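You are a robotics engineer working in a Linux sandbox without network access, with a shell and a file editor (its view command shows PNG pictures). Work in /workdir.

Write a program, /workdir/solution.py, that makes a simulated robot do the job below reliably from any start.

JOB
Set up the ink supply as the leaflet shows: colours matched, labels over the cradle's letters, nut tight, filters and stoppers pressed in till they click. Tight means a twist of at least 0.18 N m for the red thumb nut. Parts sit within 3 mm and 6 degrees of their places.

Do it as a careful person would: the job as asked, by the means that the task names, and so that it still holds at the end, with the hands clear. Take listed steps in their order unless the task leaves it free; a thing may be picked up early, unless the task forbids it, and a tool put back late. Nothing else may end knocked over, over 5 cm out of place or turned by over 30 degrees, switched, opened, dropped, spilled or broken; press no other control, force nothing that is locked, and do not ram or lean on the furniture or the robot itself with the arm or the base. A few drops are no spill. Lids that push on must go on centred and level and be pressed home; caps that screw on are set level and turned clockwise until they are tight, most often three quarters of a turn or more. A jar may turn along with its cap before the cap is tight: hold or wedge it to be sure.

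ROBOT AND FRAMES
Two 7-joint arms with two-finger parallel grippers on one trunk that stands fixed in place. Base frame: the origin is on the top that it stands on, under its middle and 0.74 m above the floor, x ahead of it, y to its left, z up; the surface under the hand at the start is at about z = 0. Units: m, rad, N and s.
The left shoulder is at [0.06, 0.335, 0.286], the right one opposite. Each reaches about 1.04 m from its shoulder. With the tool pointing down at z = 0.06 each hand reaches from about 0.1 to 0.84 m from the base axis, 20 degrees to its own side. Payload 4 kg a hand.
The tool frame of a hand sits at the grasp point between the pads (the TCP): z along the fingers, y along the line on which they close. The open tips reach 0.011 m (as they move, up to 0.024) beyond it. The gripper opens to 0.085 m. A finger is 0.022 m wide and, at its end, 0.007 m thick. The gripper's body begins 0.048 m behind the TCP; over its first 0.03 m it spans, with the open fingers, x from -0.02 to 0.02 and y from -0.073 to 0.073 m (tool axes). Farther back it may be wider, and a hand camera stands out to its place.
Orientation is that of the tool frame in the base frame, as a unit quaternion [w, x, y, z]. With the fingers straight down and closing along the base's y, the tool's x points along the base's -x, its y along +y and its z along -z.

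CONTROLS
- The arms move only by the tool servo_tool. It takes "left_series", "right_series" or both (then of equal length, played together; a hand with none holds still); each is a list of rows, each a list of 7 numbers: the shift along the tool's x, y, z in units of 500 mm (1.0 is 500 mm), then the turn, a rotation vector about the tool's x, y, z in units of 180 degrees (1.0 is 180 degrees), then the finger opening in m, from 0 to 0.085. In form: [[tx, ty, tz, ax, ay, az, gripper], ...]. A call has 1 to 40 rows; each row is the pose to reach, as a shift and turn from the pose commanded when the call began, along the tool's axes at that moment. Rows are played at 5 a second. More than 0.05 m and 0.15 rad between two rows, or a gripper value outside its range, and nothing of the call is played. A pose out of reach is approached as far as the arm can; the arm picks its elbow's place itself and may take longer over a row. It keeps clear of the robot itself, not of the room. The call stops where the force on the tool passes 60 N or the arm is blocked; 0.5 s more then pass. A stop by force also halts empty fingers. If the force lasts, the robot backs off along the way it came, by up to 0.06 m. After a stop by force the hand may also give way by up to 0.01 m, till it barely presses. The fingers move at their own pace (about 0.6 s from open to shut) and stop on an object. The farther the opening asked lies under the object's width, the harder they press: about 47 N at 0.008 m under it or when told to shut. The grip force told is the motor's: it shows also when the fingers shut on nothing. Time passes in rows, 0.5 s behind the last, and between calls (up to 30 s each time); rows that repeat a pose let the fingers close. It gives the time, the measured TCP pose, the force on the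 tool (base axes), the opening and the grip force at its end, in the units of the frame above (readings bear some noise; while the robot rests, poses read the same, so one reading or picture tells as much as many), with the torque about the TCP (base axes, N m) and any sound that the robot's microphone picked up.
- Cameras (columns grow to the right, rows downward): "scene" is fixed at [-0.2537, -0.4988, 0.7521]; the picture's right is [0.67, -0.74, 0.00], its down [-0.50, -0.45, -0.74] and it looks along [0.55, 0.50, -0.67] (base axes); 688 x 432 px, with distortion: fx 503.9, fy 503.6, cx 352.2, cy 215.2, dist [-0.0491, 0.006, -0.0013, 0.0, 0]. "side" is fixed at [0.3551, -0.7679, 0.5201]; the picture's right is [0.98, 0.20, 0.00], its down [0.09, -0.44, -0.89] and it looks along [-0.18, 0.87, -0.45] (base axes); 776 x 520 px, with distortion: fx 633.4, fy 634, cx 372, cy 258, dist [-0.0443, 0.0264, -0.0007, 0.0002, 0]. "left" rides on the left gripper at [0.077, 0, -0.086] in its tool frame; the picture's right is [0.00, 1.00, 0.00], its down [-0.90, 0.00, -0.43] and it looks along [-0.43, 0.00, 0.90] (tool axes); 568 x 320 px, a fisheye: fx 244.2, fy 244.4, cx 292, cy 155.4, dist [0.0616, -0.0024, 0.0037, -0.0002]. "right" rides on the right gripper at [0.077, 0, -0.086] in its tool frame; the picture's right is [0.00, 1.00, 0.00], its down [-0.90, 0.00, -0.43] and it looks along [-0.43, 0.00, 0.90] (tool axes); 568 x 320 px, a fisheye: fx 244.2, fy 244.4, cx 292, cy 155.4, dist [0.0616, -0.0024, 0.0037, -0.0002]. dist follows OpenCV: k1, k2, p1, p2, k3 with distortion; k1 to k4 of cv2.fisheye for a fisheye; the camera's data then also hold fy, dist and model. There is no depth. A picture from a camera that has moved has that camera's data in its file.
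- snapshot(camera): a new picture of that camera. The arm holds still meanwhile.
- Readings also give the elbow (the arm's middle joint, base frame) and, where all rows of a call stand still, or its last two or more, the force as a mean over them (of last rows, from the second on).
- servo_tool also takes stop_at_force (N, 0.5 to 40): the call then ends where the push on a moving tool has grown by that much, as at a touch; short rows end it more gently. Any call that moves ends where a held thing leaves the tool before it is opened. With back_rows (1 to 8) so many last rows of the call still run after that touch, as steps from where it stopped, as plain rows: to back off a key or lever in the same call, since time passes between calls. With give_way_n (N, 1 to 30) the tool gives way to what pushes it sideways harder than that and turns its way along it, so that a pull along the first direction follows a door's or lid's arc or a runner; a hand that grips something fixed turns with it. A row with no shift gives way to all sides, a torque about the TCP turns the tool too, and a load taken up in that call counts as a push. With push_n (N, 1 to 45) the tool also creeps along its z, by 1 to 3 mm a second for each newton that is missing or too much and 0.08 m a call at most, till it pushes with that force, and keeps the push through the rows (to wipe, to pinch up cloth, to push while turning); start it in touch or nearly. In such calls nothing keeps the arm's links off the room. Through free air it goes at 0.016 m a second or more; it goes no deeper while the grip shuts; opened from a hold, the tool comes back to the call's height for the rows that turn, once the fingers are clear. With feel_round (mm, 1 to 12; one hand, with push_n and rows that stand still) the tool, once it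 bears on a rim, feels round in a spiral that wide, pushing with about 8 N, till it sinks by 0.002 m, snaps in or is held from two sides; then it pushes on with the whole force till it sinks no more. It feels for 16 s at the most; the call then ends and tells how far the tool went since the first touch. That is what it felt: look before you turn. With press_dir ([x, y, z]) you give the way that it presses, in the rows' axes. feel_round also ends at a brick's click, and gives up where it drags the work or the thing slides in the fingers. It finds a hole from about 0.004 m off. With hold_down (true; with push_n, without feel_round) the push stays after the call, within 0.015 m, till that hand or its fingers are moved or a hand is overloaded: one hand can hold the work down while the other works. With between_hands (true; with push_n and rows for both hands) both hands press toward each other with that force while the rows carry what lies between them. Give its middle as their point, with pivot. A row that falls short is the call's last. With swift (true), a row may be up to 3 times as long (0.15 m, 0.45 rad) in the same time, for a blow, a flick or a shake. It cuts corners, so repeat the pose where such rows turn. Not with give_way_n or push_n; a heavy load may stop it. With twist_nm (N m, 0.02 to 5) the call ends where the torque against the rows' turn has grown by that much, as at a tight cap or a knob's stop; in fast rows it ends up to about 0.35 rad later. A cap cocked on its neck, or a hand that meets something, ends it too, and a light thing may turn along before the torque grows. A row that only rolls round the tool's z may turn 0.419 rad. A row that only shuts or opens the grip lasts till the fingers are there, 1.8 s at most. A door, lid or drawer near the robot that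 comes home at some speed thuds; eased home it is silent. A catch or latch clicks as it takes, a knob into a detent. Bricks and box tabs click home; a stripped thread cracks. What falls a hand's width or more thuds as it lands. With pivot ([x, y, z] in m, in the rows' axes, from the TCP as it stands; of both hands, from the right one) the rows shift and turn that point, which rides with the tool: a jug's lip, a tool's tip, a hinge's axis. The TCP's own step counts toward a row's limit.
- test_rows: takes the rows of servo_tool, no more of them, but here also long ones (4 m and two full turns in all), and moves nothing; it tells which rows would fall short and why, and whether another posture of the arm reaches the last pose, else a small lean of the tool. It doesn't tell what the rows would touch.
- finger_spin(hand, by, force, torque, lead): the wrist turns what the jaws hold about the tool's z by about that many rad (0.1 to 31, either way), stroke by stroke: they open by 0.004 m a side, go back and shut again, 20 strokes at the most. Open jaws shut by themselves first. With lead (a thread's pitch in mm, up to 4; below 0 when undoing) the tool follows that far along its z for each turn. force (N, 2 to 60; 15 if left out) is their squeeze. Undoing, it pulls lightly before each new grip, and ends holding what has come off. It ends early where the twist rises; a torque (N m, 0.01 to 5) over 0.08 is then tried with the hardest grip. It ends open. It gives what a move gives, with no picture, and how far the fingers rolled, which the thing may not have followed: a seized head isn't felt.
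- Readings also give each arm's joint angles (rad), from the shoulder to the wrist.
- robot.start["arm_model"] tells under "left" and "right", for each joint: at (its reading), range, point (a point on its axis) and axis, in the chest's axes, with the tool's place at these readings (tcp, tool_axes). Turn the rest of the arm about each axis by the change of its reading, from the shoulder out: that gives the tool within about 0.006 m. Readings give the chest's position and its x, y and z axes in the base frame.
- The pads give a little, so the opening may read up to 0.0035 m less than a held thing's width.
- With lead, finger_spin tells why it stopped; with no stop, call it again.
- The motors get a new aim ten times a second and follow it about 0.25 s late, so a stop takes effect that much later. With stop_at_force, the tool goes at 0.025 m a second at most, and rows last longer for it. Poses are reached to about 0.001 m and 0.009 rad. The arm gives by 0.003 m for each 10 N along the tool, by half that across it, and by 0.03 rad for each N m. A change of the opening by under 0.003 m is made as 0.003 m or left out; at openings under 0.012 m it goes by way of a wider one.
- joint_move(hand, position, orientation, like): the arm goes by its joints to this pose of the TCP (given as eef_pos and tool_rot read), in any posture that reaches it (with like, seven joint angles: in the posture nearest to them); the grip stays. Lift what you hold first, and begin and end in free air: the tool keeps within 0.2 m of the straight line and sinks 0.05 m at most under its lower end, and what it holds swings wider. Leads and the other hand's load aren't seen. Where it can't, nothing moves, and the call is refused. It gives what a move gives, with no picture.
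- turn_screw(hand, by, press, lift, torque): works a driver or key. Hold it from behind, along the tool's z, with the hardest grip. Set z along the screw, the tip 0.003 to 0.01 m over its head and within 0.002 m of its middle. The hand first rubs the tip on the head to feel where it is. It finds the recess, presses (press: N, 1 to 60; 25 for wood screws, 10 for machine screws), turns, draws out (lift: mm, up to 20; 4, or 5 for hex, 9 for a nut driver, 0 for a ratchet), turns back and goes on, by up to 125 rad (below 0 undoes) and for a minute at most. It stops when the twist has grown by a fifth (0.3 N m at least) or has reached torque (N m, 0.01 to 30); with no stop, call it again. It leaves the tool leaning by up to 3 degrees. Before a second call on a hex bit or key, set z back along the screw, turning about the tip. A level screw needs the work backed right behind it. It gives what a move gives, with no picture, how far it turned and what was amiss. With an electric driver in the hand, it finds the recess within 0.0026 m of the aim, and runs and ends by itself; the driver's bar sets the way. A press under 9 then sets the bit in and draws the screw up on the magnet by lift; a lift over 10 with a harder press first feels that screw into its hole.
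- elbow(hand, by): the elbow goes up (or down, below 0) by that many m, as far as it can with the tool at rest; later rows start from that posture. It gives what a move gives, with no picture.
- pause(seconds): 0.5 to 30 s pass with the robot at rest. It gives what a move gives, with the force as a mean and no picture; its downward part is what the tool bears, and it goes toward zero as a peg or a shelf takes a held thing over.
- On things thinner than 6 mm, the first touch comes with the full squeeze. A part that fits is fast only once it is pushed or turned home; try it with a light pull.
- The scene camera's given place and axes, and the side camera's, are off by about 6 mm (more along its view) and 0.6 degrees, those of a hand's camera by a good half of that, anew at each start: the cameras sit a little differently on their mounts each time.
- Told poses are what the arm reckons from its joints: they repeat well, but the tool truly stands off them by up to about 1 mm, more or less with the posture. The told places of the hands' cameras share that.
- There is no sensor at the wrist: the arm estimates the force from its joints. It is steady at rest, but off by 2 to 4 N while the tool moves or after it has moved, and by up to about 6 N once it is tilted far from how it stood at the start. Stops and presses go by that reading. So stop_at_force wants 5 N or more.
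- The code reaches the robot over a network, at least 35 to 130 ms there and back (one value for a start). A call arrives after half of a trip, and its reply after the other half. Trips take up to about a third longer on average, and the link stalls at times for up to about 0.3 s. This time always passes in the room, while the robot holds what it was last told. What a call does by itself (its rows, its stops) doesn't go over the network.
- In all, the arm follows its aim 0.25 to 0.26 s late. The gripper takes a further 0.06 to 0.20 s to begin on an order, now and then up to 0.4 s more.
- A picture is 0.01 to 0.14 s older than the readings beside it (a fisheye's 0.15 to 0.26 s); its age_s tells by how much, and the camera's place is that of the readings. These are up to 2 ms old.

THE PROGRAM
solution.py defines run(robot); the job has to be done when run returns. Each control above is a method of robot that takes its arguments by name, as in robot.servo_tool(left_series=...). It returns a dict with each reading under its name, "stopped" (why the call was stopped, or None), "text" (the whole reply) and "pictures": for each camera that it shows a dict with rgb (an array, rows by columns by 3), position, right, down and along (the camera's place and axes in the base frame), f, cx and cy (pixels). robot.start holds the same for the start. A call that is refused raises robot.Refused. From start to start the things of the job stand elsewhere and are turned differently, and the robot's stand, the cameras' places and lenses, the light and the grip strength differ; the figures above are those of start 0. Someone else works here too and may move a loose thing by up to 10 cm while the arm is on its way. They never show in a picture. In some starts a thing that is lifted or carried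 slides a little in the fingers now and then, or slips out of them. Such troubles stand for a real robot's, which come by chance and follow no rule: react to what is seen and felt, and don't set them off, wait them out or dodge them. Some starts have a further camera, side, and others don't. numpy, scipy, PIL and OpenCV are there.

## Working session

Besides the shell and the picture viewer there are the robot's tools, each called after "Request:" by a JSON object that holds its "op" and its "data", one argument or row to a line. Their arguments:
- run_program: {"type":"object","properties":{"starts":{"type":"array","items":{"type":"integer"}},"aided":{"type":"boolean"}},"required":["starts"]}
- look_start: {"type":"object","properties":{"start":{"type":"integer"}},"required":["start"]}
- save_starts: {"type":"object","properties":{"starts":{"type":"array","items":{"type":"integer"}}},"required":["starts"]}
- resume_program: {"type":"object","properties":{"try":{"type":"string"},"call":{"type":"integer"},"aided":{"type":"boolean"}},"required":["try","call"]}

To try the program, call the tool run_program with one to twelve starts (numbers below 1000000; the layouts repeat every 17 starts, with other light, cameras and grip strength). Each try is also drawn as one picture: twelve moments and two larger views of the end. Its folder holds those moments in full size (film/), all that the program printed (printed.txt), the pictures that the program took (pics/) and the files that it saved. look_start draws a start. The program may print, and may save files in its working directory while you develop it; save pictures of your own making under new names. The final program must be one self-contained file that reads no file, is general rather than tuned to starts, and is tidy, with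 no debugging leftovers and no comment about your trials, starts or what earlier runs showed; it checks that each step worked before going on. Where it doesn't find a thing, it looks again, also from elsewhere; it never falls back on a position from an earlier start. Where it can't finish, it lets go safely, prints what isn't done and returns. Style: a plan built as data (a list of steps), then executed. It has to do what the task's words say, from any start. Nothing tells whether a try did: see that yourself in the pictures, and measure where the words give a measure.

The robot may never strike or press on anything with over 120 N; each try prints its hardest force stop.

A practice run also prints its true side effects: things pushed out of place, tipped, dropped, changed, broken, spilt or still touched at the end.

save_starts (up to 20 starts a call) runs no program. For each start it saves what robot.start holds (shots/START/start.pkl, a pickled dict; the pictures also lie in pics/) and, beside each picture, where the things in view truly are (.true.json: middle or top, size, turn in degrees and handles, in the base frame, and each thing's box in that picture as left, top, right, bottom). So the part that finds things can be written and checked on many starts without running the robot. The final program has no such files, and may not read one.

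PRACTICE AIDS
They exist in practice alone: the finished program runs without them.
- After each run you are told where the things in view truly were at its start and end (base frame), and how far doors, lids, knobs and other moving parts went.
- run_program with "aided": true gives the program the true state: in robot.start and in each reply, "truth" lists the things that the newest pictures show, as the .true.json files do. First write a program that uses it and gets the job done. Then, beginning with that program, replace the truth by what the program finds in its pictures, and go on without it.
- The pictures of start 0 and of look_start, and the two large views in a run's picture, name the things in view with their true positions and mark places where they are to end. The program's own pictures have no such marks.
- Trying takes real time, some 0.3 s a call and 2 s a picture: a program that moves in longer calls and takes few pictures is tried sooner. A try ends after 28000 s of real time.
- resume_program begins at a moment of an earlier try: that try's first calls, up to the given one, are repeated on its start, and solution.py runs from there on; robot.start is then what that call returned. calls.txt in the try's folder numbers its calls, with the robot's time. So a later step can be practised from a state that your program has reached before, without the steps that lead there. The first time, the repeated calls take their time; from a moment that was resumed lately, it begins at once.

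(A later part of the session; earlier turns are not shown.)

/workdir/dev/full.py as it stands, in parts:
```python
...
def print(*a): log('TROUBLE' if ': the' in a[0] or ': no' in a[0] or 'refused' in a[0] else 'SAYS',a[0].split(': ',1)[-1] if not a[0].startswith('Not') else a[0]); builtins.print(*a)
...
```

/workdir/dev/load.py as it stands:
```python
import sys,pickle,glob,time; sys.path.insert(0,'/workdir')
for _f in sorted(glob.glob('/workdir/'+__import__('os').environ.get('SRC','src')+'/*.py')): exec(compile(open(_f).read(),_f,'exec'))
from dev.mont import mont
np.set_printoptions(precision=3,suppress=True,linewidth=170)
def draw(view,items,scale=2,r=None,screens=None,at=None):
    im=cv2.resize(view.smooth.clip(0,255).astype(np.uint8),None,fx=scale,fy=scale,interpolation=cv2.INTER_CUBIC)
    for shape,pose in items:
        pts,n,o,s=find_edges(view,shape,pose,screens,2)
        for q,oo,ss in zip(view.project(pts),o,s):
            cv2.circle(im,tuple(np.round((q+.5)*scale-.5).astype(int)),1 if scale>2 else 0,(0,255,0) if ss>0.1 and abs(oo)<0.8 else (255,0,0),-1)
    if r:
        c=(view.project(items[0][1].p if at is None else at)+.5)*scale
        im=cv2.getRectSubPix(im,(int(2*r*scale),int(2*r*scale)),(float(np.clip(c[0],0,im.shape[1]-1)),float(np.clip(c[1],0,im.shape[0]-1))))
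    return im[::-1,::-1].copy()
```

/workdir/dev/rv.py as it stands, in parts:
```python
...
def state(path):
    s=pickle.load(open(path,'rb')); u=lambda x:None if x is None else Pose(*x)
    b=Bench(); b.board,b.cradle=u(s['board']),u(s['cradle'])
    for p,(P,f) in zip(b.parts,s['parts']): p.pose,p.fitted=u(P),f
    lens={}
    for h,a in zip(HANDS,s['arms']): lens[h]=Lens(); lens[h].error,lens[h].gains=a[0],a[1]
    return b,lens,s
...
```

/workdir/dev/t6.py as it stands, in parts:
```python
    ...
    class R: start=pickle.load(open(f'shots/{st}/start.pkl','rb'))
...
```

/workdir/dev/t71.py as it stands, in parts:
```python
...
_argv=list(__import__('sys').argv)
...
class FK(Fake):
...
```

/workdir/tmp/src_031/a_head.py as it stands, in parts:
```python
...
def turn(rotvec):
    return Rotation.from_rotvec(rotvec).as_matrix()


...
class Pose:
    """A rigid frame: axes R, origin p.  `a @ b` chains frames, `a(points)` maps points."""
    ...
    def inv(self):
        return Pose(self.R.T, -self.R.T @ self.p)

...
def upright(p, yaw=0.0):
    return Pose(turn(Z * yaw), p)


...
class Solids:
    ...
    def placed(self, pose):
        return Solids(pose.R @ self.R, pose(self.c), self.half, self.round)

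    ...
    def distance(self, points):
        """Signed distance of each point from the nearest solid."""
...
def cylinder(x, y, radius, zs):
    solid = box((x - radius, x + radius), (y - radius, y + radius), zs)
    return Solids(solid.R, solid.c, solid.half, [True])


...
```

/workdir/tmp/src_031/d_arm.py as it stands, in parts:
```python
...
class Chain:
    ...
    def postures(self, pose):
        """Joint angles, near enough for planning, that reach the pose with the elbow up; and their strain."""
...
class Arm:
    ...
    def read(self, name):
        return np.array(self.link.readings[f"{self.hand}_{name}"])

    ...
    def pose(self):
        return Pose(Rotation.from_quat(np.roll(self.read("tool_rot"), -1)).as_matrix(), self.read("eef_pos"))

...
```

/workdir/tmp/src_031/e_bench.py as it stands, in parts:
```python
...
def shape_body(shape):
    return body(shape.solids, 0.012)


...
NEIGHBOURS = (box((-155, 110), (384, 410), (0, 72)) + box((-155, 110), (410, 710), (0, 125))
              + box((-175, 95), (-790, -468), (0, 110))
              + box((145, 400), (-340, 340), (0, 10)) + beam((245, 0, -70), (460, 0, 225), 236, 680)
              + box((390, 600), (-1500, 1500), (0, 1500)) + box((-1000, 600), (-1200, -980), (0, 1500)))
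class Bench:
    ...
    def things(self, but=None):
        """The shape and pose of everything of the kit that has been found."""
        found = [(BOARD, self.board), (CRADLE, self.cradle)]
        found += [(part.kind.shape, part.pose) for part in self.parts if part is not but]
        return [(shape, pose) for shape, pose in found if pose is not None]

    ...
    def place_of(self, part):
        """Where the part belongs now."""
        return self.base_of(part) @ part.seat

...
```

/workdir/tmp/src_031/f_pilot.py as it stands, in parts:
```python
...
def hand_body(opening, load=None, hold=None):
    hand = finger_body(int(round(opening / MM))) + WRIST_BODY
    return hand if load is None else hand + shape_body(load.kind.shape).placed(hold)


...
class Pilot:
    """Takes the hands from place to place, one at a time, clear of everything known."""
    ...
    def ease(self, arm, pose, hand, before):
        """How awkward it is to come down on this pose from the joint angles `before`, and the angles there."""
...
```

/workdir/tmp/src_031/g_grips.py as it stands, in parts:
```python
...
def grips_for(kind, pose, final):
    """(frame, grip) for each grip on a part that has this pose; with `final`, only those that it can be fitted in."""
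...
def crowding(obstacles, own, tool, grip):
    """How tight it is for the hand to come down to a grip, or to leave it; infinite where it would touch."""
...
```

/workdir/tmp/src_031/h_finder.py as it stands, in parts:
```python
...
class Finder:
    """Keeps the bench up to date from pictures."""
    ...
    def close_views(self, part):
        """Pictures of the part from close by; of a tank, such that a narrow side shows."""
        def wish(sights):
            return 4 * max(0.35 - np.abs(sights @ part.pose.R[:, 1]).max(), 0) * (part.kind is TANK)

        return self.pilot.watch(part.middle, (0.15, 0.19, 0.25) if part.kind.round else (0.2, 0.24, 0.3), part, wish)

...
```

View /workdir/tmp/col.png

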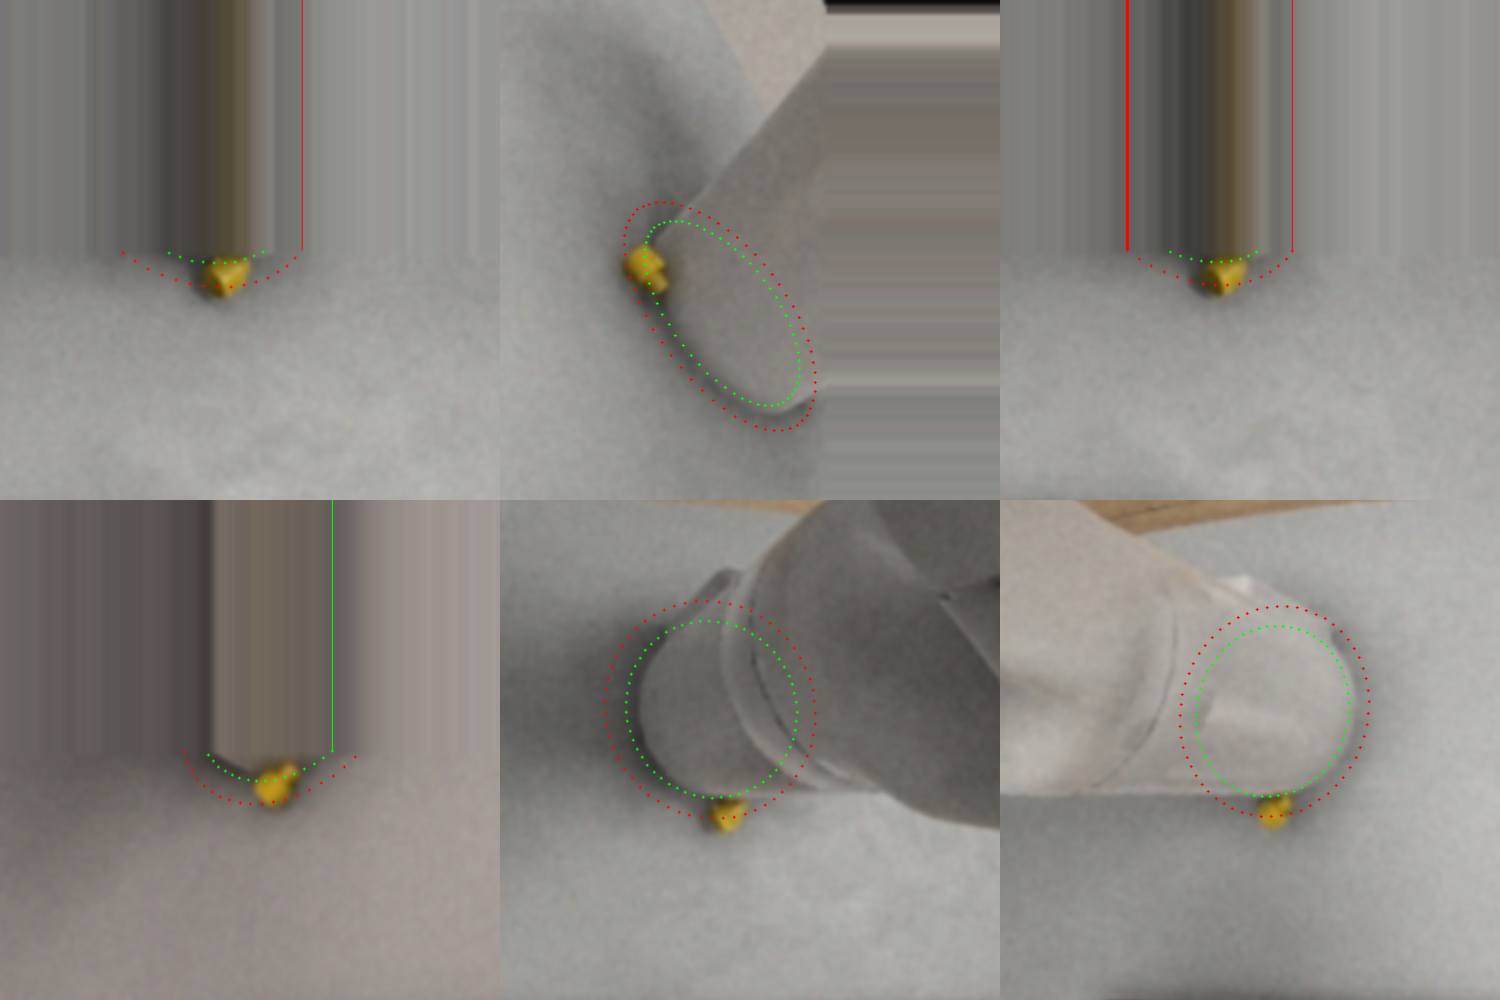

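View /workdir/tmp/sc.png

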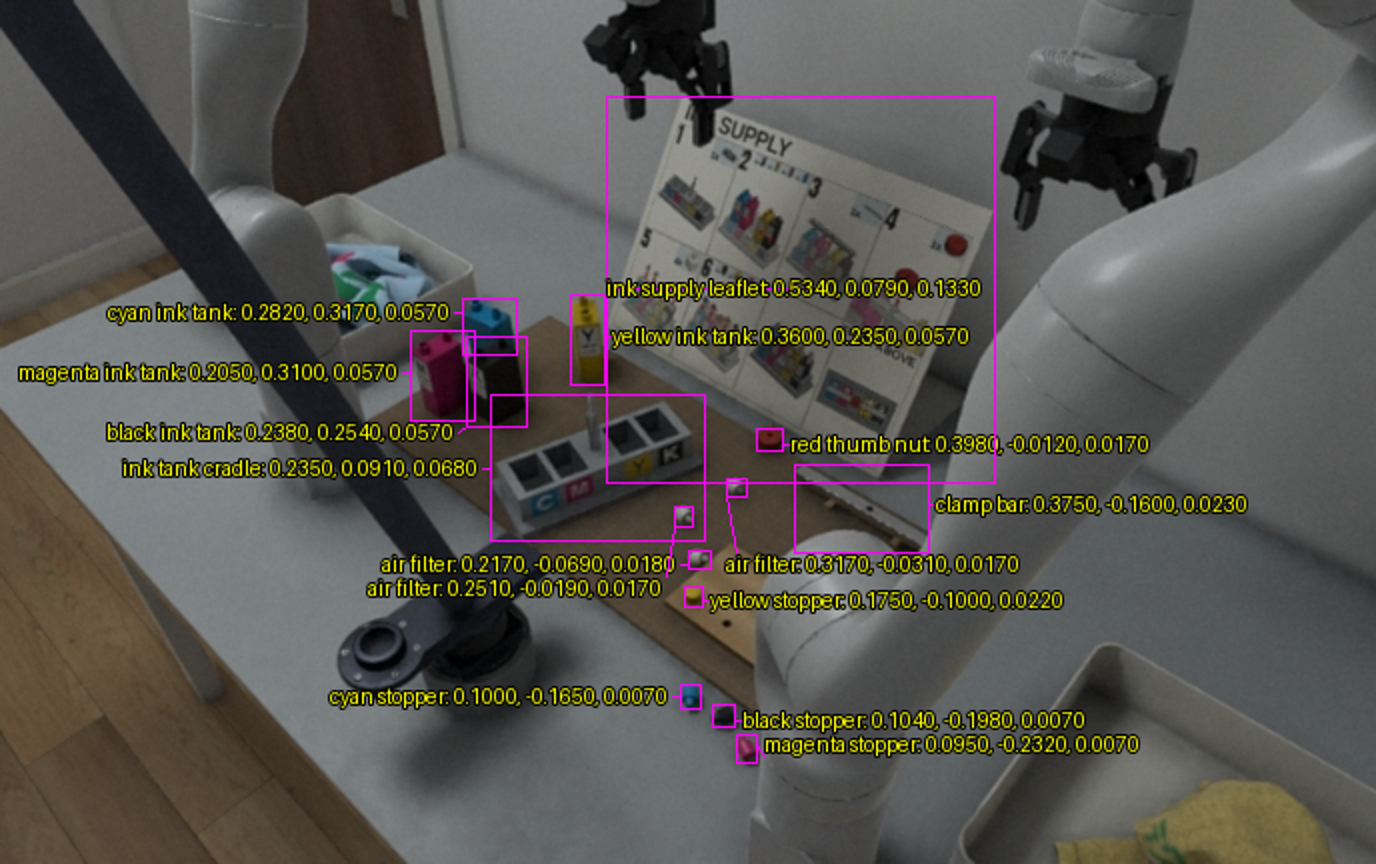

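```bash
cd /workdir && cat > dev/t79.py <<'EOF'
# coverage map for a dropped stopper: python3 dev/t79.py RUN step
import sys; A=list(sys.argv); sys.argv=['x','0']
exec(open('/workdir/dev/t71.py').read().split("if _argv[1]")[0])
exec(open('/workdir/dev/rv.py').read().split('\n',1)[1])
b,lens,s=state('runs/'+A[1]+'/s_survey.pkl'); R=FK(0,globals()); pil=Pilot(R,b); pil.crew=[pil.arms[k] for k in s['crew']]
for p in b.parts: p.pose=b.place_of(p); p.fitted=True
p=b.parts[12]; p.fitted=False; rng=np.random.default_rng(0); step=float(A[2])
pil.look_from=lambda arm,pose,onward=None: pose
def can_pick():
    obstacles,own=b.obstacles(p,p.pose.p),shape_body(p.kind.shape).placed(p.pose)
    for start,grip in sorted(grips_for(p.kind,p.pose,False),key=lambda i:i[1].cost):
        tool=start@grip.tool
        arms=[arm for arm in pil.crew if tool.R[2,2]<-.3 and len(arm.chain.postures(tool)[0])]
        if arms and crowding(obstacles,own,tool,grip)<np.inf and any(pil.ease(a,tool,hand_body(grip.width),a.joints)[0]<np.inf for a in arms): return True
    return False
def can_watch():
    try: Finder(pil,b).close_views(p); return True
    except Trouble: return False
real=cylinder(60,335,46,(0,300))+cylinder(60,-335,46,(0,300))+cylinder(0,0,55,(0,80))
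if __name__=='__main__' and len(A)==3:
  ys=np.arange(b.board.p[1]+.5,b.board.p[1]-.55,-step); print(A[1],b.board.p,'y from %.2f to %.2f'%(ys[0],ys[-1]),len(pil.crew))
  for x in np.arange(b.board.p[0]+.2,-.12,-step):
    row=''
    for y in ys:
        q=b.board.inv()(np.array([x,y,0])); z=.009 if abs(q[0])<.14 and abs(q[1])<.31 else 0
        if -.108<q[0]<-.012 and -.296<q[1]<-.13: z=.019
        p.pose=Pose(turn(Z*rng.uniform(0,7))@turn(Y*np.pi/2),(x,y,z+.0071)); pts=p.pose(shape_body(p.kind.shape).points)
        if (sum((sh.solids.placed(P) for sh,P in b.things(p)),real)).distance(pts).min()<-.001: row+=' '; continue
        inside=NEIGHBOURS.placed(upright(b.board.p)).distance([p.pose.p])[0]<0
        if inside and abs(q[1])>.41: row+=' '; continue
        w,g=can_watch(),can_pick(); row+={(1,1):'.',(0,1):'w',(1,0):'g',(0,0):'X'}[w,g]
    print('%5.2f'%x,row,flush=True)
EOF
export OMP_NUM_THREADS=1; (timeout 560 python3 dev/t79.py 032_start88 0.045 > tmp/a.txt 2>&1 &  timeout 560 python3 dev/t79.py 032_start85 0.045 > tmp/b.txt 2>&1; wait); cat tmp/a.txt tmp/b.txt
```

```text
032_start88 [ 0.365 -0.15   0.   ] y from 0.35 to -0.69 2
 0.56 ......g.gggggg..gg......
 0.52 ........gggg............
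 0.47 ........     .. ........
 0.43    .....     .........  
 0.38    ......... .........  
 0.34   .. ............. ...  
 0.29   ................ ...  
 0.25   .. ..........    ...  
 0.20 Xg....................  
 0.16 XX......................
 0.11 XX............gXXw......
 0.07   g....ggg....X  w......
 0.02   g...g   ....X  w......
-0.02 www...g   ....www.......
-0.07 .ww.w.XXXXg.w.w.........
-0.11 ..wwwwwXXXwwww..........
032_start85 [0.266 0.05  0.   ] y from 0.55 to -0.49 2
 0.47 ......g.gg..gg..gg......
 0.42 ........................
 0.38 ............... ........
 0.33    .......  ..........  
 0.29    .......  ..........  
 0.24   .. ....   ...... ...  
 0.20   .......   ...... ...  
 0.15   .w ....  g....   ...  
 0.11 ...XX g...ggg......X X  
 0.06 ...w  X....g gg...g  X..
 0.02 ...wX X....   g...gX w..
-0.03 ....wwX....g  g...www...
-0.07 ......www.XXXXXw.www....
-0.12 .......wwwwXXXwwwww.....
```

```bash
cd /workdir && for r in 85 86 87 92 93; do echo == $r; grep -E "TROUBLE" runs/032_start$r/log.txt | cut -c1-170; done; grep -n -E "FITTED" runs/032_start87/log.txt | cut -c1-100
```

```text
== 85
[160 400] TROUBLE the fingers met something on their way to the magenta tank
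== 86
[249 585] TROUBLE the fingers met something on their way to the thumb nut
== 87
[331 972] TROUBLE the filter of the black tank did not click
[460 1254] TROUBLE the filter of the yellow tank caught on its way in
[475 1277] TROUBLE the filter of the yellow tank caught on its way in
[636 1624] TROUBLE the filter of the black tank did not click
== 92
[148 363] TROUBLE the yellow tank caught on its way in
[166 401] TROUBLE the yellow tank caught on its way in
[454 1178] TROUBLE the filter of the yellow tank is no longer where it was
== 93
[126 334] TROUBLE the cyan tank caught on its way in
[143 365] TROUBLE the cyan tank caught on its way in
106:[89 265] FITTED black tank
141:[114 325] FITTED cyan tank
184:[142 393] FITTED yellow tank
223:[171 454] FITTED magenta tank
284:[212 539] FITTED clamp bar
348:[260 825] FITTED thumb nut
513:[394 1095] FITTED filter of the cyan tank
696:[535 1418] FITTED filter of the yellow tank
789:[609 1579] FITTED filter of the magenta tank
905:[704 1774] FITTED filter of the black tank
1003:[782 1968] FITTED black stopper
1079:[844 2110] FITTED cyan stopper
1131:[884 2200] FITTED yellow stopper
1207:[945 2348] FITTED magenta stopper
```

```bash
cd /workdir; ls; ls src dev | head -150; wc -l src/*.py; free -m
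```

```text
dev
pics
runs
shots
solution.py
src
start0
tmp
truth_all.txt
dev:
base0.py
build.py
cam.py
ctx.sh
dbg.py
ds.py
exp1.py
exp10.py
exp11.py
exp2.py
exp3.py
exp4.py
exp5.py
exp6.py
exp7.py
exp8.py
exp9.py
expbase.py
fake.py
full.py
lg.sh
lg2.sh
lint.py
load.py
m1.py
m2.py
m3.py
m4.py
m5.py
m6.py
m7.py
measure.py
mon.sh
mont.py
res.py
rv.py
sub.py
t1.py
t10.py
t11.py
t12.py
t13.py
t14.py
t15.py
t16.py
t17.py
t18.py
t19.py
t2.py
t20.py
t21.py
t22.py
t23.py
t24.py
t25.py
t26.py
t27.py
t28.py
t29.py
t3.py
t30.py
t31.py
t32.py
t4.py
t40.py
t41.py
t42.py
t43.py
t44.py
t45.py
t46.py
t47.py
t48.py
t49.py
t5.py
t50.py
t51.py
t52.py
t53.py
t6.py
t60.py
t61.py
t62.py
t63.py
t64.py
t65.py
t66.py
t67.py
t68.py
t7.py
t70.py
t71.py
t72.py
t73.py
t74.py
t75.py
t76.py
t77.py
t78.py
t79.py
t8.py
t9.py
trace.py

src:
a_head.py
b_shapes.py
c_vision.py
d_arm.py
e_bench.py
f_pilot.py
g_grips.py
h_finder.py
i_fitter.py
   264 src/a_head.py
   106 src/b_shapes.py
   358 src/c_vision.py
   190 src/d_arm.py
   193 src/e_bench.py
   225 src/f_pilot.py
   288 src/g_grips.py
   348 src/h_finder.py
   309 src/i_fitter.py
  2281 total
               total        used        free      shared  buff/cache   available
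Mem:            3984         396        3381          13         457        3587
Swap:              0           0           0
```

```bash
cd /workdir; cat src/a_head.py src/b_shapes.py src/d_arm.py
```

```text
"""Set up the ink supply: tanks, clamp bar, thumb nut, air filters, stoppers."""
import itertools
from collections import Counter
from collections.abc import Callable
from contextlib import contextmanager, suppress
from dataclasses import dataclass, replace
from functools import cached_property, lru_cache

import cv2
import numpy as np
from scipy.linalg import block_diag
from scipy.spatial import ConvexHull
from scipy.spatial.transform import Rotation

MM = 0.001
DEG = np.pi / 180
X, Y, Z = np.eye(3)
HANDS = ("left", "right")


class Trouble(Exception):
    """A move or a look did not go as meant; the step may be tried again."""


MISHAPS = (Trouble, ValueError, LookupError, cv2.error)     # pictures that show too little can upset the sums, too


# ---------------------------------------------------------------- geometry

def unit(v):
    v = np.asarray(v, float)
    return v / np.maximum(np.linalg.norm(v, axis=-1, keepdims=True), 1e-12)


def turn(rotvec):
    return Rotation.from_rotvec(rotvec).as_matrix()


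def rotvec(R):
    return Rotation.from_matrix(R).as_rotvec()


def angle(a, b):
    return float(np.arccos(np.clip(unit(a) @ unit(b), -1, 1)))


def swing(a, b):
    """The shortest turn that takes direction a to direction b."""
    axis = np.cross(a, b)
    if np.linalg.norm(axis) < 1e-9:
        axis = np.cross(a, X if abs(a[0]) < 0.9 else Y)
    return turn(unit(axis) * angle(a, b))


class Pose:
    """A rigid frame: axes R, origin p.  `a @ b` chains frames, `a(points)` maps points."""

    def __init__(self, R=None, p=(0, 0, 0)):
        self.R = np.eye(3) if R is None else np.array(R, float)
        self.p = np.array(p, float)

    def __matmul__(self, other):
        return Pose(self.R @ other.R, self(other.p))

    def __call__(self, points):
        return np.asarray(points) @ self.R.T + self.p

    def inv(self):
        return Pose(self.R.T, -self.R.T @ self.p)

    def shifted(self, by):
        return Pose(self.R, self.p + by)

    def turned(self, by):
        """Turned about its own origin by a rotation vector of the parent frame."""
        return Pose(turn(by) @ self.R, self.p)

    def gap(self, other):
        return np.linalg.norm(other.p - self.p), np.linalg.norm(rotvec(self.R.T @ other.R))

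    @property
    def yaw(self):
        return np.arctan2(self.R[1, 0], self.R[0, 0])


def upright(p, yaw=0.0):
    return Pose(turn(Z * yaw), p)


def spins(count):
    return [upright((0, 0, 0), 2 * np.pi * k / count) for k in range(count)]


class Solids:
    """Boxes and cylinders (round about their own z), for sight lines and clearances."""

    def __init__(self, R=(), c=(), half=(), round_=()):
        self.R = np.reshape(R, (-1, 3, 3))
        self.c = np.reshape(c, (-1, 3))
        self.half = np.reshape(half, (-1, 3))
        self.round = np.array(round_, bool)

    def __add__(self, other):
        return Solids(np.r_[self.R, other.R], np.r_[self.c, other.c],
                      np.r_[self.half, other.half], np.r_[self.round, other.round])

    def placed(self, pose):
        return Solids(pose.R @ self.R, pose(self.c), self.half, self.round)

    def grown(self, by):
        return Solids(self.R, self.c, self.half + by, self.round)

    def __getitem__(self, keep):
        return Solids(self.R[keep], self.c[keep], self.half[keep], self.round[keep])

    @property
    def tops(self):
        return self.c[:, 2] + (np.abs(self.R[:, 2]) * self.half).sum(1)

    def near(self, point, radius):
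        beyond = np.maximum(np.abs(self._local(point)[..., 0]) - self.half.T, 0)
        return self[np.linalg.norm(beyond, axis=0) < radius]

    def under(self, point, radius):
        """Those that stand upright below the point, or within the radius of there."""
        beyond = np.maximum(np.abs(self._local(point)[:2, :, 0]) - self.half.T[:2], 0)
        return self[(np.linalg.norm(beyond, axis=0) < radius) & (self.R[:, 2, 2] ** 2 > 0.98) & (self.tops < point[2])]

    def _local(self, points):
        """The points in each solid's own frame, indexed by axis, solid and point."""
        axes = self.R.transpose(2, 0, 1)
        return axes @ np.reshape(points, (-1, 3)).T - (axes * self.c).sum(2, keepdims=True)

    def distance(self, points):
        """Signed distance of each point from the nearest solid."""
        q = np.abs(self._local(points))
        q[0, self.round] = np.sqrt(q[0, self.round] ** 2 + q[1, self.round] ** 2)
        q[1, self.round] = 0
        q -= self.half.T[..., None]
        inside = np.minimum(q.max(0), 0)
        return (np.sqrt((np.maximum(q, 0, out=q) ** 2).sum(0)) + inside).min(0, initial=1)

    def hide(self, eye, points):
        """Which points lie behind a solid, seen from the eye."""
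        o, half = self._local(eye), self.half.T[..., None]
        d = self._local(points) - o + 1e-12
        a, b = (-half - o) / d, (half - o) / d
        enter, leave = np.minimum(a, b).max(0), np.maximum(a, b).min(0)
        dd, od = (d[:2] ** 2).sum(0), (o[:2] * d[:2]).sum(0)
        disc = od ** 2 - dd * ((o[:2] ** 2).sum(0) - half[0] ** 2)
        root, ring = np.sqrt(np.maximum(disc, 0)), self.round[:, None]
        enter = np.where(ring, np.maximum(enter, (-od - root) / dd), enter)
        leave = np.where(ring, np.minimum(leave, (-od + root) / dd), leave)
        return ((enter < leave) & (enter < 1) & (leave > 0)).any(0)

    def skins(self, step, faces=True):
        """For each solid, points spread over its faces, or else only along its edges."""
        out = []
        for R, c, half, ring in zip(self.R, self.c, self.half, self.round):
            counts = np.maximum(np.ceil(2 * half / step).astype(int) + 1, [5 * ring, 5 * ring, 0])
            g = np.stack(np.meshgrid(*[np.linspace(-1, 1, n) for n in counts]), -1).reshape(-1, 3)
            g = g[(np.abs(g) > 0.999).sum(1) >= (1 if faces else 2)]
            if ring:
                g[:, :2] = unit(g[:, :2]) * np.abs(g[:, :2]).max(1, keepdims=True)
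            out.append((g * half) @ R.T + c)
        return out

    def skin(self, step, faces=True):
        return np.concatenate(self.skins(step, faces))


def box(xs, ys, zs):
    """A box between the given limits, in millimetres."""
    lim = np.array([xs, ys, zs], float) * MM
    return Solids(np.eye(3), lim.mean(1), np.ptp(lim, axis=1) / 2, [False])


def cylinder(x, y, radius, zs):
    solid = box((x - radius, x + radius), (y - radius, y + radius), zs)
    return Solids(solid.R, solid.c, solid.half, [True])


def beam(a, b, width, depth, round_=False):
    """A bar from a to b, `width` across along x as far as it can be; in millimetres."""
    a, b = np.array(a, float), np.array(b, float)
    half = np.array([width, depth, np.linalg.norm(b - a)]) / 2
    return Solids(swing(Z, b - a), (a + b) / 2 * MM, half * MM, [round_])


class Shape:
    """A part's solids and the edges that a camera sees on it (built in millimetres)."""

    def __init__(self, step):
        self.step = step
        self.solids = Solids()
        self.points, self.tangents, self.bulges = np.zeros((3, 0, 3))
        self.flanks, self.rounding = [], 0.0

    @cached_property
    def core(self):
        """The solids, shrunk so that all edges lie outside them."""
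        return self.solids.grown(-(0.05 + 0.3 * self.rounding) * MM)

    def _add(self, points, tangents, bulge=0.0):
        """A rounded edge is given by the middle of its rounding, and the `bulge` from there to its crest."""
        self.points = np.r_[self.points, points * MM]
        self.tangents = np.r_[self.tangents, np.broadcast_to(unit(tangents), points.shape)]
        self.bulges = np.r_[self.bulges, np.broadcast_to(bulge * MM, points.shape)]

    def line(self, a, b, bulge=0.0):
        a, b = np.array(a, float), np.array(b, float)
        n = int(np.clip(np.linalg.norm(b - a) / self.step, 1, 40))
        self._add(a + (np.arange(n)[:, None] + 0.75) / (n + 0.5) * (b - a), b - a, bulge)

    def loop(self, corners):
        for a, b in zip(corners, corners[1:] + corners[:1]):
            self.line(a, b)

    def rectangle(self, xs, ys, z):
        self.loop([(xs[i], ys[j], z) for i, j in ((0, 0), (1, 0), (1, 1), (0, 1))])

    def ring(self, x, y, radius, z):
        n = max(16, int(2 * np.pi * radius / self.step))
        t = np.arange(n) * 2 * np.pi / n
        self._add(np.c_[x + radius * np.cos(t), y + radius * np.sin(t), 0 * t + z],
                  np.c_[-np.sin(t), np.cos(t), 0 * t])

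    def block(self, xs, ys, zs, foot=True, rounding=0.0):
        self.solids, self.rounding = self.solids + box(xs, ys, zs), max(self.rounding, rounding)
        middle, half = np.mean([xs, ys, zs], 1), np.ptp([xs, ys, zs], axis=1) / 2 - rounding
        for way in np.array(list(itertools.product((-1, 0, 1), repeat=3))):
            if np.abs(way).sum() == 2 and (foot or way[2] >= 0):
                self.line(middle + half * (way - (way == 0)), middle + half * (way + (way == 0)), rounding * unit(way))

    def lathe(self, profile, x=0.0, y=0.0, rims=None):
        """A turned piece from (radius, z) pairs; `rims` picks those that show as rings."""
        for (r0, z0), (r1, z1) in zip(profile, profile[1:]):
            self.solids += cylinder(x, y, min(r0, r1), (z0, z1))
            n = max(1, int((z1 - z0) / self.step))
            for t in (np.arange(n) + 0.75) / (n + 0.5):
                self.flanks.append([x, y, z0 + t * (z1 - z0), r0 + t * (r1 - r0), (r1 - r0) / (z1 - z0)])
        for k in range(len(profile)) if rims is None else rims:
            self.ring(x, y, *profile[k])

    def edges(self, eye):
        """Points and tangents of all edges, with the outlines of turned pieces from this eye."""
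        across = unit(np.cross(eye - self.points, self.tangents))
        radius = np.linalg.norm(self.bulges, axis=1, keepdims=True)
        share = (across * self.bulges).sum(1, keepdims=True)
        crests = np.where(np.abs(share) > 0.7 * radius, np.sign(share) * radius * across, self.bulges)
        points, tangents = [self.points + crests], [self.tangents]
        if self.flanks:
            f = np.array(self.flanks)
            centre, radius, slope = f[:, :3] * MM, f[:, 3] * MM, f[:, 4]
            d = eye - centre
            cosine = (radius + slope * d[:, 2]) / np.maximum(np.hypot(d[:, 0], d[:, 1]), 1e-9)
            ok = np.abs(cosine) < 0.9
            for side in (-1, 1):
                t = np.arctan2(d[ok, 1], d[ok, 0]) + side * np.arccos(cosine[ok])
                out = np.c_[np.cos(t), np.sin(t), 0 * t]
                points.append(centre[ok] + radius[ok, None] * out)
                tangents.append(unit(Z + slope[ok, None] * out))
        return np.concatenate(points), np.concatenate(tangents)


# ---------------------------------------------------------------- the kit and the hand (mm)

SLOT_X = {"cyan": -72.3, "magenta": -34.15, "yellow": 34.15, "black": 72.3}
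SLOT_FLOOR, CRADLE_TOP, POST_TOP = 12, 44.5, 117
TANK_HEIGHT, PORT_HEIGHT, PORT_Y = 84, 12, 15.7
RACK_TOP, HOLE_Y = 19, (-276, -234, -192, -150)
BOARD_TOP, PITCH = 9 * MM, 1 * MM


def board_shape():
    """The kit board with its rack and the rests for the bar; x runs away from the robot."""
    s = Shape(8)
    s.block((-140, 140), (-310, 310), (0, 9), foot=False)
    s.block((-108, -12), (-296, -130), (9, RACK_TOP), foot=False)
    for y in HOLE_Y:
        s.ring(-30, y, 2.9, RACK_TOP)
        s.ring(-90, y, 4.3, RACK_TOP)
    for y in (-246, -174):
        s.solids += box((94, 126), (y - 4, y + 4), (9, 18))
    return s


def cradle_shape():
    """Origin under the middle; the letters face -y."""
    s = Shape(3)
    s.block((-105, 105), (-45, 45), (0, 10), foot=False)
    s.block((-98.5, 98.5), (-31.15, 31.15), (10, CRADLE_TOP), foot=False)
    for x in SLOT_X.values():
        s.rectangle((x - 15.7, x + 15.7), (-24.7, 24.7), CRADLE_TOP)
    s.lathe([(6, CRADLE_TOP), (6, 93)], rims=[1])
    s.lathe([(2.9, 93), (2.9, POST_TOP)], rims=[])
    return s


def tank_shape():
    """Origin in the middle of the body; the label and the wide port are at -y."""
    s, top = Shape(2.5), TANK_HEIGHT / 2
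    s.block((-15, 15), (-24, 24), (-top, top), rounding=1.1)
    for y, outer, bore in ((-PORT_Y, 6.7, 4.75), (PORT_Y, 5.3, 3.3)):
        s.lathe([(outer, top), (outer, top + PORT_HEIGHT)], y=y, rims=[1])
        s.ring(0, y, bore, top + PORT_HEIGHT)
    s.loop([(x, -24, z) for x, z in ((-12.3, -4.5), (12.3, -4.5), (12.3, 37.5), (-12.3, 37.5))])
    return s


def bar_shape():
    s = Shape(1.2)
    s.block((-90, 90), (-7, 7), (-5, 5))
    for z in (-5, 5):
        s.ring(0, 0, 3.5, z)
    return s


def nut_shape():
    """The narrow boss at -z bears on the bar."""
    s = Shape(1.5)
    s.lathe([(8, -8), (8, -3.7)], rims=[0])
    s.lathe([(13.4, -3.7), (13.4, 7.2)])
    s.solids += cylinder(0, 0, 12.6, (0, 8))
    for z in (-8, 8):
        s.ring(0, 0, 2.8, z)
    return s


def filter_shape():
    """Origin in the body; the longer, chamfered spigot at -z goes into the tank."""
    s = Shape(1)
    s.lathe([(8, -5), (8, 5)])
    s.lathe([(2.75, 5), (2.75, 11.15)], rims=[1])
    s.lathe([(1.5, -12), (2.75, -10.7), (2.75, -5)], rims=[0])
    return s


def stopper_shape():
    """Origin in the head; the plug is at -z."""
    s = Shape(1)
    s.lathe([(7.1, -6), (7.1, 5.3), (6.4, 6)], rims=[0, 2])
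    s.lathe([(2.8, -13), (4, -11.2), (4, -6)], rims=[0])
    return s


def tip_reach(opening):
    """How far the finger tips stand out beyond the TCP (m)."""
    return np.sqrt(0.0564 ** 2 - (opening / 2 - 0.006) ** 2) - 0.032


def finger_solids(opening):
    """The pads with their backing, and the links that carry them, in the tool frame."""
    y, tip = opening / MM / 2, tip_reach(opening) / MM
    knuckle = (0, 66, -66 - 0.62 * y)
    pad = box((-11, 11), (y, y + 7), (tip - 38, tip)) + box((-8, 8), (y + 7, y + 13), (tip - 44, tip - 7))
    links = (box((-14, 14), (y + 2, y + 31), (tip - 58, tip - 42))
             + beam((0, y + 25, tip - 50), knuckle, 28, 14) + beam((0, 30, -88), knuckle, 18, 14)
             + beam((0, y + 7, tip - 44), (0, 13, -82), 39, 12))
    mirror = upright((0, 0, 0), np.pi)
    return pad + pad.placed(mirror), links + links.placed(mirror)


PALM = box((-16, 16), (-38, 38), (-106, -49))
WRIST = (cylinder(0, 0, 39, (-200, -104)) + cylinder(0, 0, 47, (-350, -200))
         + box((-57, -30), (-14, 14), (-123, -84)) + box((30, 82), (-48, 48), (-168, -138))
         + beam((80, 0, -88), (93, 0, -116), 28, 28) + beam((35, 0, -125), (78, 0, -107), 10, 10))
CAMERA_MOUNT = Pose(Rotation.from_matrix([[0, -0.9031, -0.4294], [1, 0, 0], [0, -0.4294, 0.9031]]).as_matrix(),
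                    (0.0768, 0, -0.0858))


# ---------------------------------------------------------------- the arms

OPEN = 0.085
DOWN = np.diag([-1.0, 1.0, -1.0])
LIMB_RADIUS = 0.06
TRUNK = (cylinder(0, 0, 70, (0, 80)) + box((-130, 90), (-40, 40), (70, 125))
         + beam((0, 0, 115), (-100, 0, 550), 60, 60, True)
         + cylinder(60, 330, 58, (0, 450)) + cylinder(60, -330, 58, (0, 450)))
NO_FOREARM = TRUNK.grown(4 * MM) + box((-600, -100), (-250, 250), (0, 900))     # nor does it reach round the back


def zyz(R):
    """Both ways of making up each turn from turns about z, y and z."""
    first, last = np.arctan2(R[:, 1, 2], R[:, 0, 2]), np.arctan2(R[:, 2, 1], -R[:, 2, 0])
    middle = np.arccos(np.clip(R[:, 2, 2], -1, 1))
    return np.c_[first, middle, last], np.c_[first + np.pi, -middle, last + np.pi]


def between(a, b, share):
    return Pose(a.R @ turn(share * rotvec(a.R.T @ b.R)), a.p + share * (b.p - a.p))


class Chain:
    """The joints of one arm."""

    def __init__(self, start, hand):
        model = start["arm_model"][hand]
        chest = Pose(np.array(start["chest axes"]).T, start["chest position"])
        self.at, self.limits = np.array(model["at"]), np.array(model["range"]).T
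        self.points, self.axes = chest(model["point"]), unit(np.array(model["axis"]) @ chest.R.T)
        self.tool = chest @ Pose(Rotation.from_matrix(np.array(model["tool_axes"]).T).as_matrix(), model["tcp"])
        points, axes, self.raised = self.place(np.zeros(7))
        self.signs = np.sign([axis @ (Z, Y)[j % 2] for j, axis in enumerate(axes)])
        self.shoulder = np.r_[points[0, :2], points[1, 2]]
        self.lengths = np.diff(np.r_[points[1::2, 2], self.raised.p[2]])

    def place(self, q):
        """The joints' places and axes and the tool's pose at these joint angles."""
        frame, points, axes = Pose(), [], []
        for point, axis, R in zip(self.points, self.axes, turn(self.axes * (q - self.at)[:, None])):
            points.append(frame(point))
            axes.append(frame.R @ axis)
            frame = frame @ Pose(R, point - R @ point)
        return np.array(points), np.array(axes), frame @ self.tool

    def postures(self, pose):
        """Joint angles, near enough for planning, that reach the pose with the elbow up; and their strain."""
        upper, fore, hand = self.lengths
        span = pose.p - hand * pose.R[:, 2] - self.shoulder
        reach, ahead = np.linalg.norm(span), unit(span)
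        if not upper - fore + 0.05 < reach < upper + fore - 0.03:
            return np.zeros((0, 7)), np.zeros(0)
        swivel = np.linspace(-0.9, 0.9, 19)
        lift = np.arccos((upper ** 2 + reach ** 2 - fore ** 2) / (2 * upper * reach))
        bend = np.arccos((reach ** 2 - upper ** 2 - fore ** 2) / (2 * upper * fore))
        side = unit(np.cross(Z, ahead))
        R = turn(swivel[:, None] * ahead) @ np.c_[np.cross(side, ahead), side, ahead] @ turn(-lift * Y)
        wrists = zyz((R @ turn(bend * Y)).transpose(0, 2, 1) @ pose.R @ self.raised.R.T)
        q = np.concatenate([np.c_[a, 0 * swivel + bend, b] for a in zyz(R) for b in wrists])
        q = (q * self.signs + np.pi) % (2 * np.pi) - np.pi
        slack = np.minimum(q - self.limits[0], self.limits[1] - q)
        slack[:, 5] = np.minimum(slack[:, 5], np.abs(q[:, 5]))
        forearms = self.shoulder + np.linspace(upper * R[:, :, 2], span, 5)
        room = np.tile(NO_FOREARM.distance(forearms).reshape(5, -1).min(0), 4) - LIMB_RADIUS
        strain = 1.5 * np.tile(swivel, 4) ** 2 + 12 * (np.maximum(0.5 - slack, 0) ** 2).sum(1) + 0.1 * q[:, 2] ** 2
        strain += 50 * np.maximum(0.04 - room, 0)
        strain += 4 * max(1.2 - bend, 0) ** 2 + 5 * (q[:, 5] < 0)       # bending the wrist over swings the hand wide
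        keep = (slack > (0.15, 0.15, 0.15, 0.045, 0.15, 0.15, 0.15)).all(1) & (room > 0.01)
        return q[keep], strain[keep]

    def follow(self, q, a, b):
        """The joint angles with which a straight move from a to b would end, or None if it cannot be made."""
        distance, turning = a.gap(b)
        for share in np.linspace(0, 1, 2 + int(max(distance / 0.05, turning / 0.15)))[1:]:
            options, strain = self.postures(between(a, b, share))
            jumps = np.linalg.norm(options - q, axis=1)
            if not len(options) or jumps.min() > 0.6:
                return None
            q = options[np.argmin(jumps + 0.1 * strain)]
        return q

    def stages(self, a, b):
        """The stops that cut a sweep from joint angles a to b into legs on which the tool goes nearly straight."""
        tools = np.array([self.place(q)[2].p for q in np.linspace(a, b, 9)])
        way, offsets = unit(tools[-1] - tools[0]), tools - tools[0]
        straying = np.linalg.norm(offsets - np.outer(offsets @ way, way), axis=1).max()
        if straying < 0.16 and min(tools[0, 2], tools[-1, 2]) - tools[:, 2].min() < 0.035:
            return []
        middle = (a + b) / 2
        return self.stages(a, middle) + [(self.place(middle)[2], middle)] + self.stages(middle, b)

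    def limbs(self, q):
        """Solids round the whole arm at these joint angles."""
        points, _, tool = self.place(q)
        corners = np.array([self.shoulder, points[3], points[5], tool.p]) / MM
        bones = sum((beam(a, b, 0, 0, True) for a, b in zip(corners, corners[1:])), Solids())
        return bones.grown([LIMB_RADIUS, LIMB_RADIUS, 0.03])


class Link:
    """The line to the robot, with its newest readings and the number of clicks heard so far."""

    def __init__(self, robot):
        self.robot, self.readings, self.clicks = robot, robot.start, 0

    def call(self, control, **arguments):
        try:
            self.readings = getattr(self.robot, control)(**arguments)
        except self.robot.Refused as refusal:
            raise Trouble(f"{control} was refused: {refusal}") from None
        self.clicks += any(word in (self.readings.get("heard") or "") for word in ("snap", "click"))
        return self.readings


class Arm:
    """One arm with its hand and camera."""

    def __init__(self, link, hand):
        self.link, self.hand = link, hand
        self.chain, self.lens = Chain(link.readings, hand), Lens()
        self.opening = OPEN
        self.load = None        # the part in the fingers
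        self.hold = None        # its pose in the tool frame
        self.grasp = None       # the grip in which it was taken

    def read(self, name):
        return np.array(self.link.readings[f"{self.hand}_{name}"])

    @property
    def pose(self):
        return Pose(Rotation.from_quat(np.roll(self.read("tool_rot"), -1)).as_matrix(), self.read("eef_pos"))

    @property
    def joints(self):
        return self.read("joint angles")

    @property
    def force(self):
        return self.read("ft_force")

    @property
    def width(self):
        return float(self.read("gripper_width"))

    @property
    def holds(self):
        """Whether the fingers stand as they would round their load."""
        return self.load is not None and -0.0055 - self.grasp.give < self.width - self.grasp.width < 0.003

    def body(self, opening):
        """The hand at this opening, unless it has a load."""
        return hand_body(self.width if self.load else opening, self.load, self.hold)

    @property
    def load_pose(self):
        return self.pose @ self.hold

    def glide(self, target, opening=None, stride=0.04, rest=0, **options):
        """A straight move; `rest` adds rows that stand still at the end."""
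        self.opening = self.opening if opening is None else float(np.clip(opening, 0, OPEN))
        move = self.pose.inv() @ target
        shift, turning = move.p, rotvec(move.R)
        count = int(np.clip(max(np.linalg.norm(shift) / stride, np.linalg.norm(turning) / 0.14), 0, 39 - rest)) + 1
        shares = np.minimum(np.arange(1, count + rest + 1) / count, 1)
        rows = [np.r_[share * shift / 0.5, share * turning / np.pi, self.opening].tolist() for share in shares]
        return self.link.call("servo_tool", **{f"{self.hand}_series": rows}, **options)

    def shift(self, by, **options):
        return self.glide(self.pose.shifted(by), **options)

    def grip(self, opening, rest=1):
        return self.glide(self.pose, opening, rest=rest)

    def sweep(self, target, posture):
        """A move by the joints, through free air."""
        quaternion = np.roll(Rotation.from_matrix(target.R).as_quat(), 1)
        return self.link.call("joint_move", hand=self.hand, position=target.p.tolist(),
                              orientation=quaternion.tolist(), like=posture.tolist())

    def spin(self, by, torque):
        """Turn the nut, stroke by stroke; the fingers end open."""
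        lead = float(np.sign(by)) * PITCH / MM
        reply = self.link.call("finger_spin", hand=self.hand, by=by, torque=torque, lead=lead)
        self.opening = min(self.width, OPEN)
        return reply

    def look(self):
        picture = self.link.robot.snapshot(camera=self.hand)["pictures"][self.hand]
        return View(picture, self.lens, min(self.width, OPEN))
```

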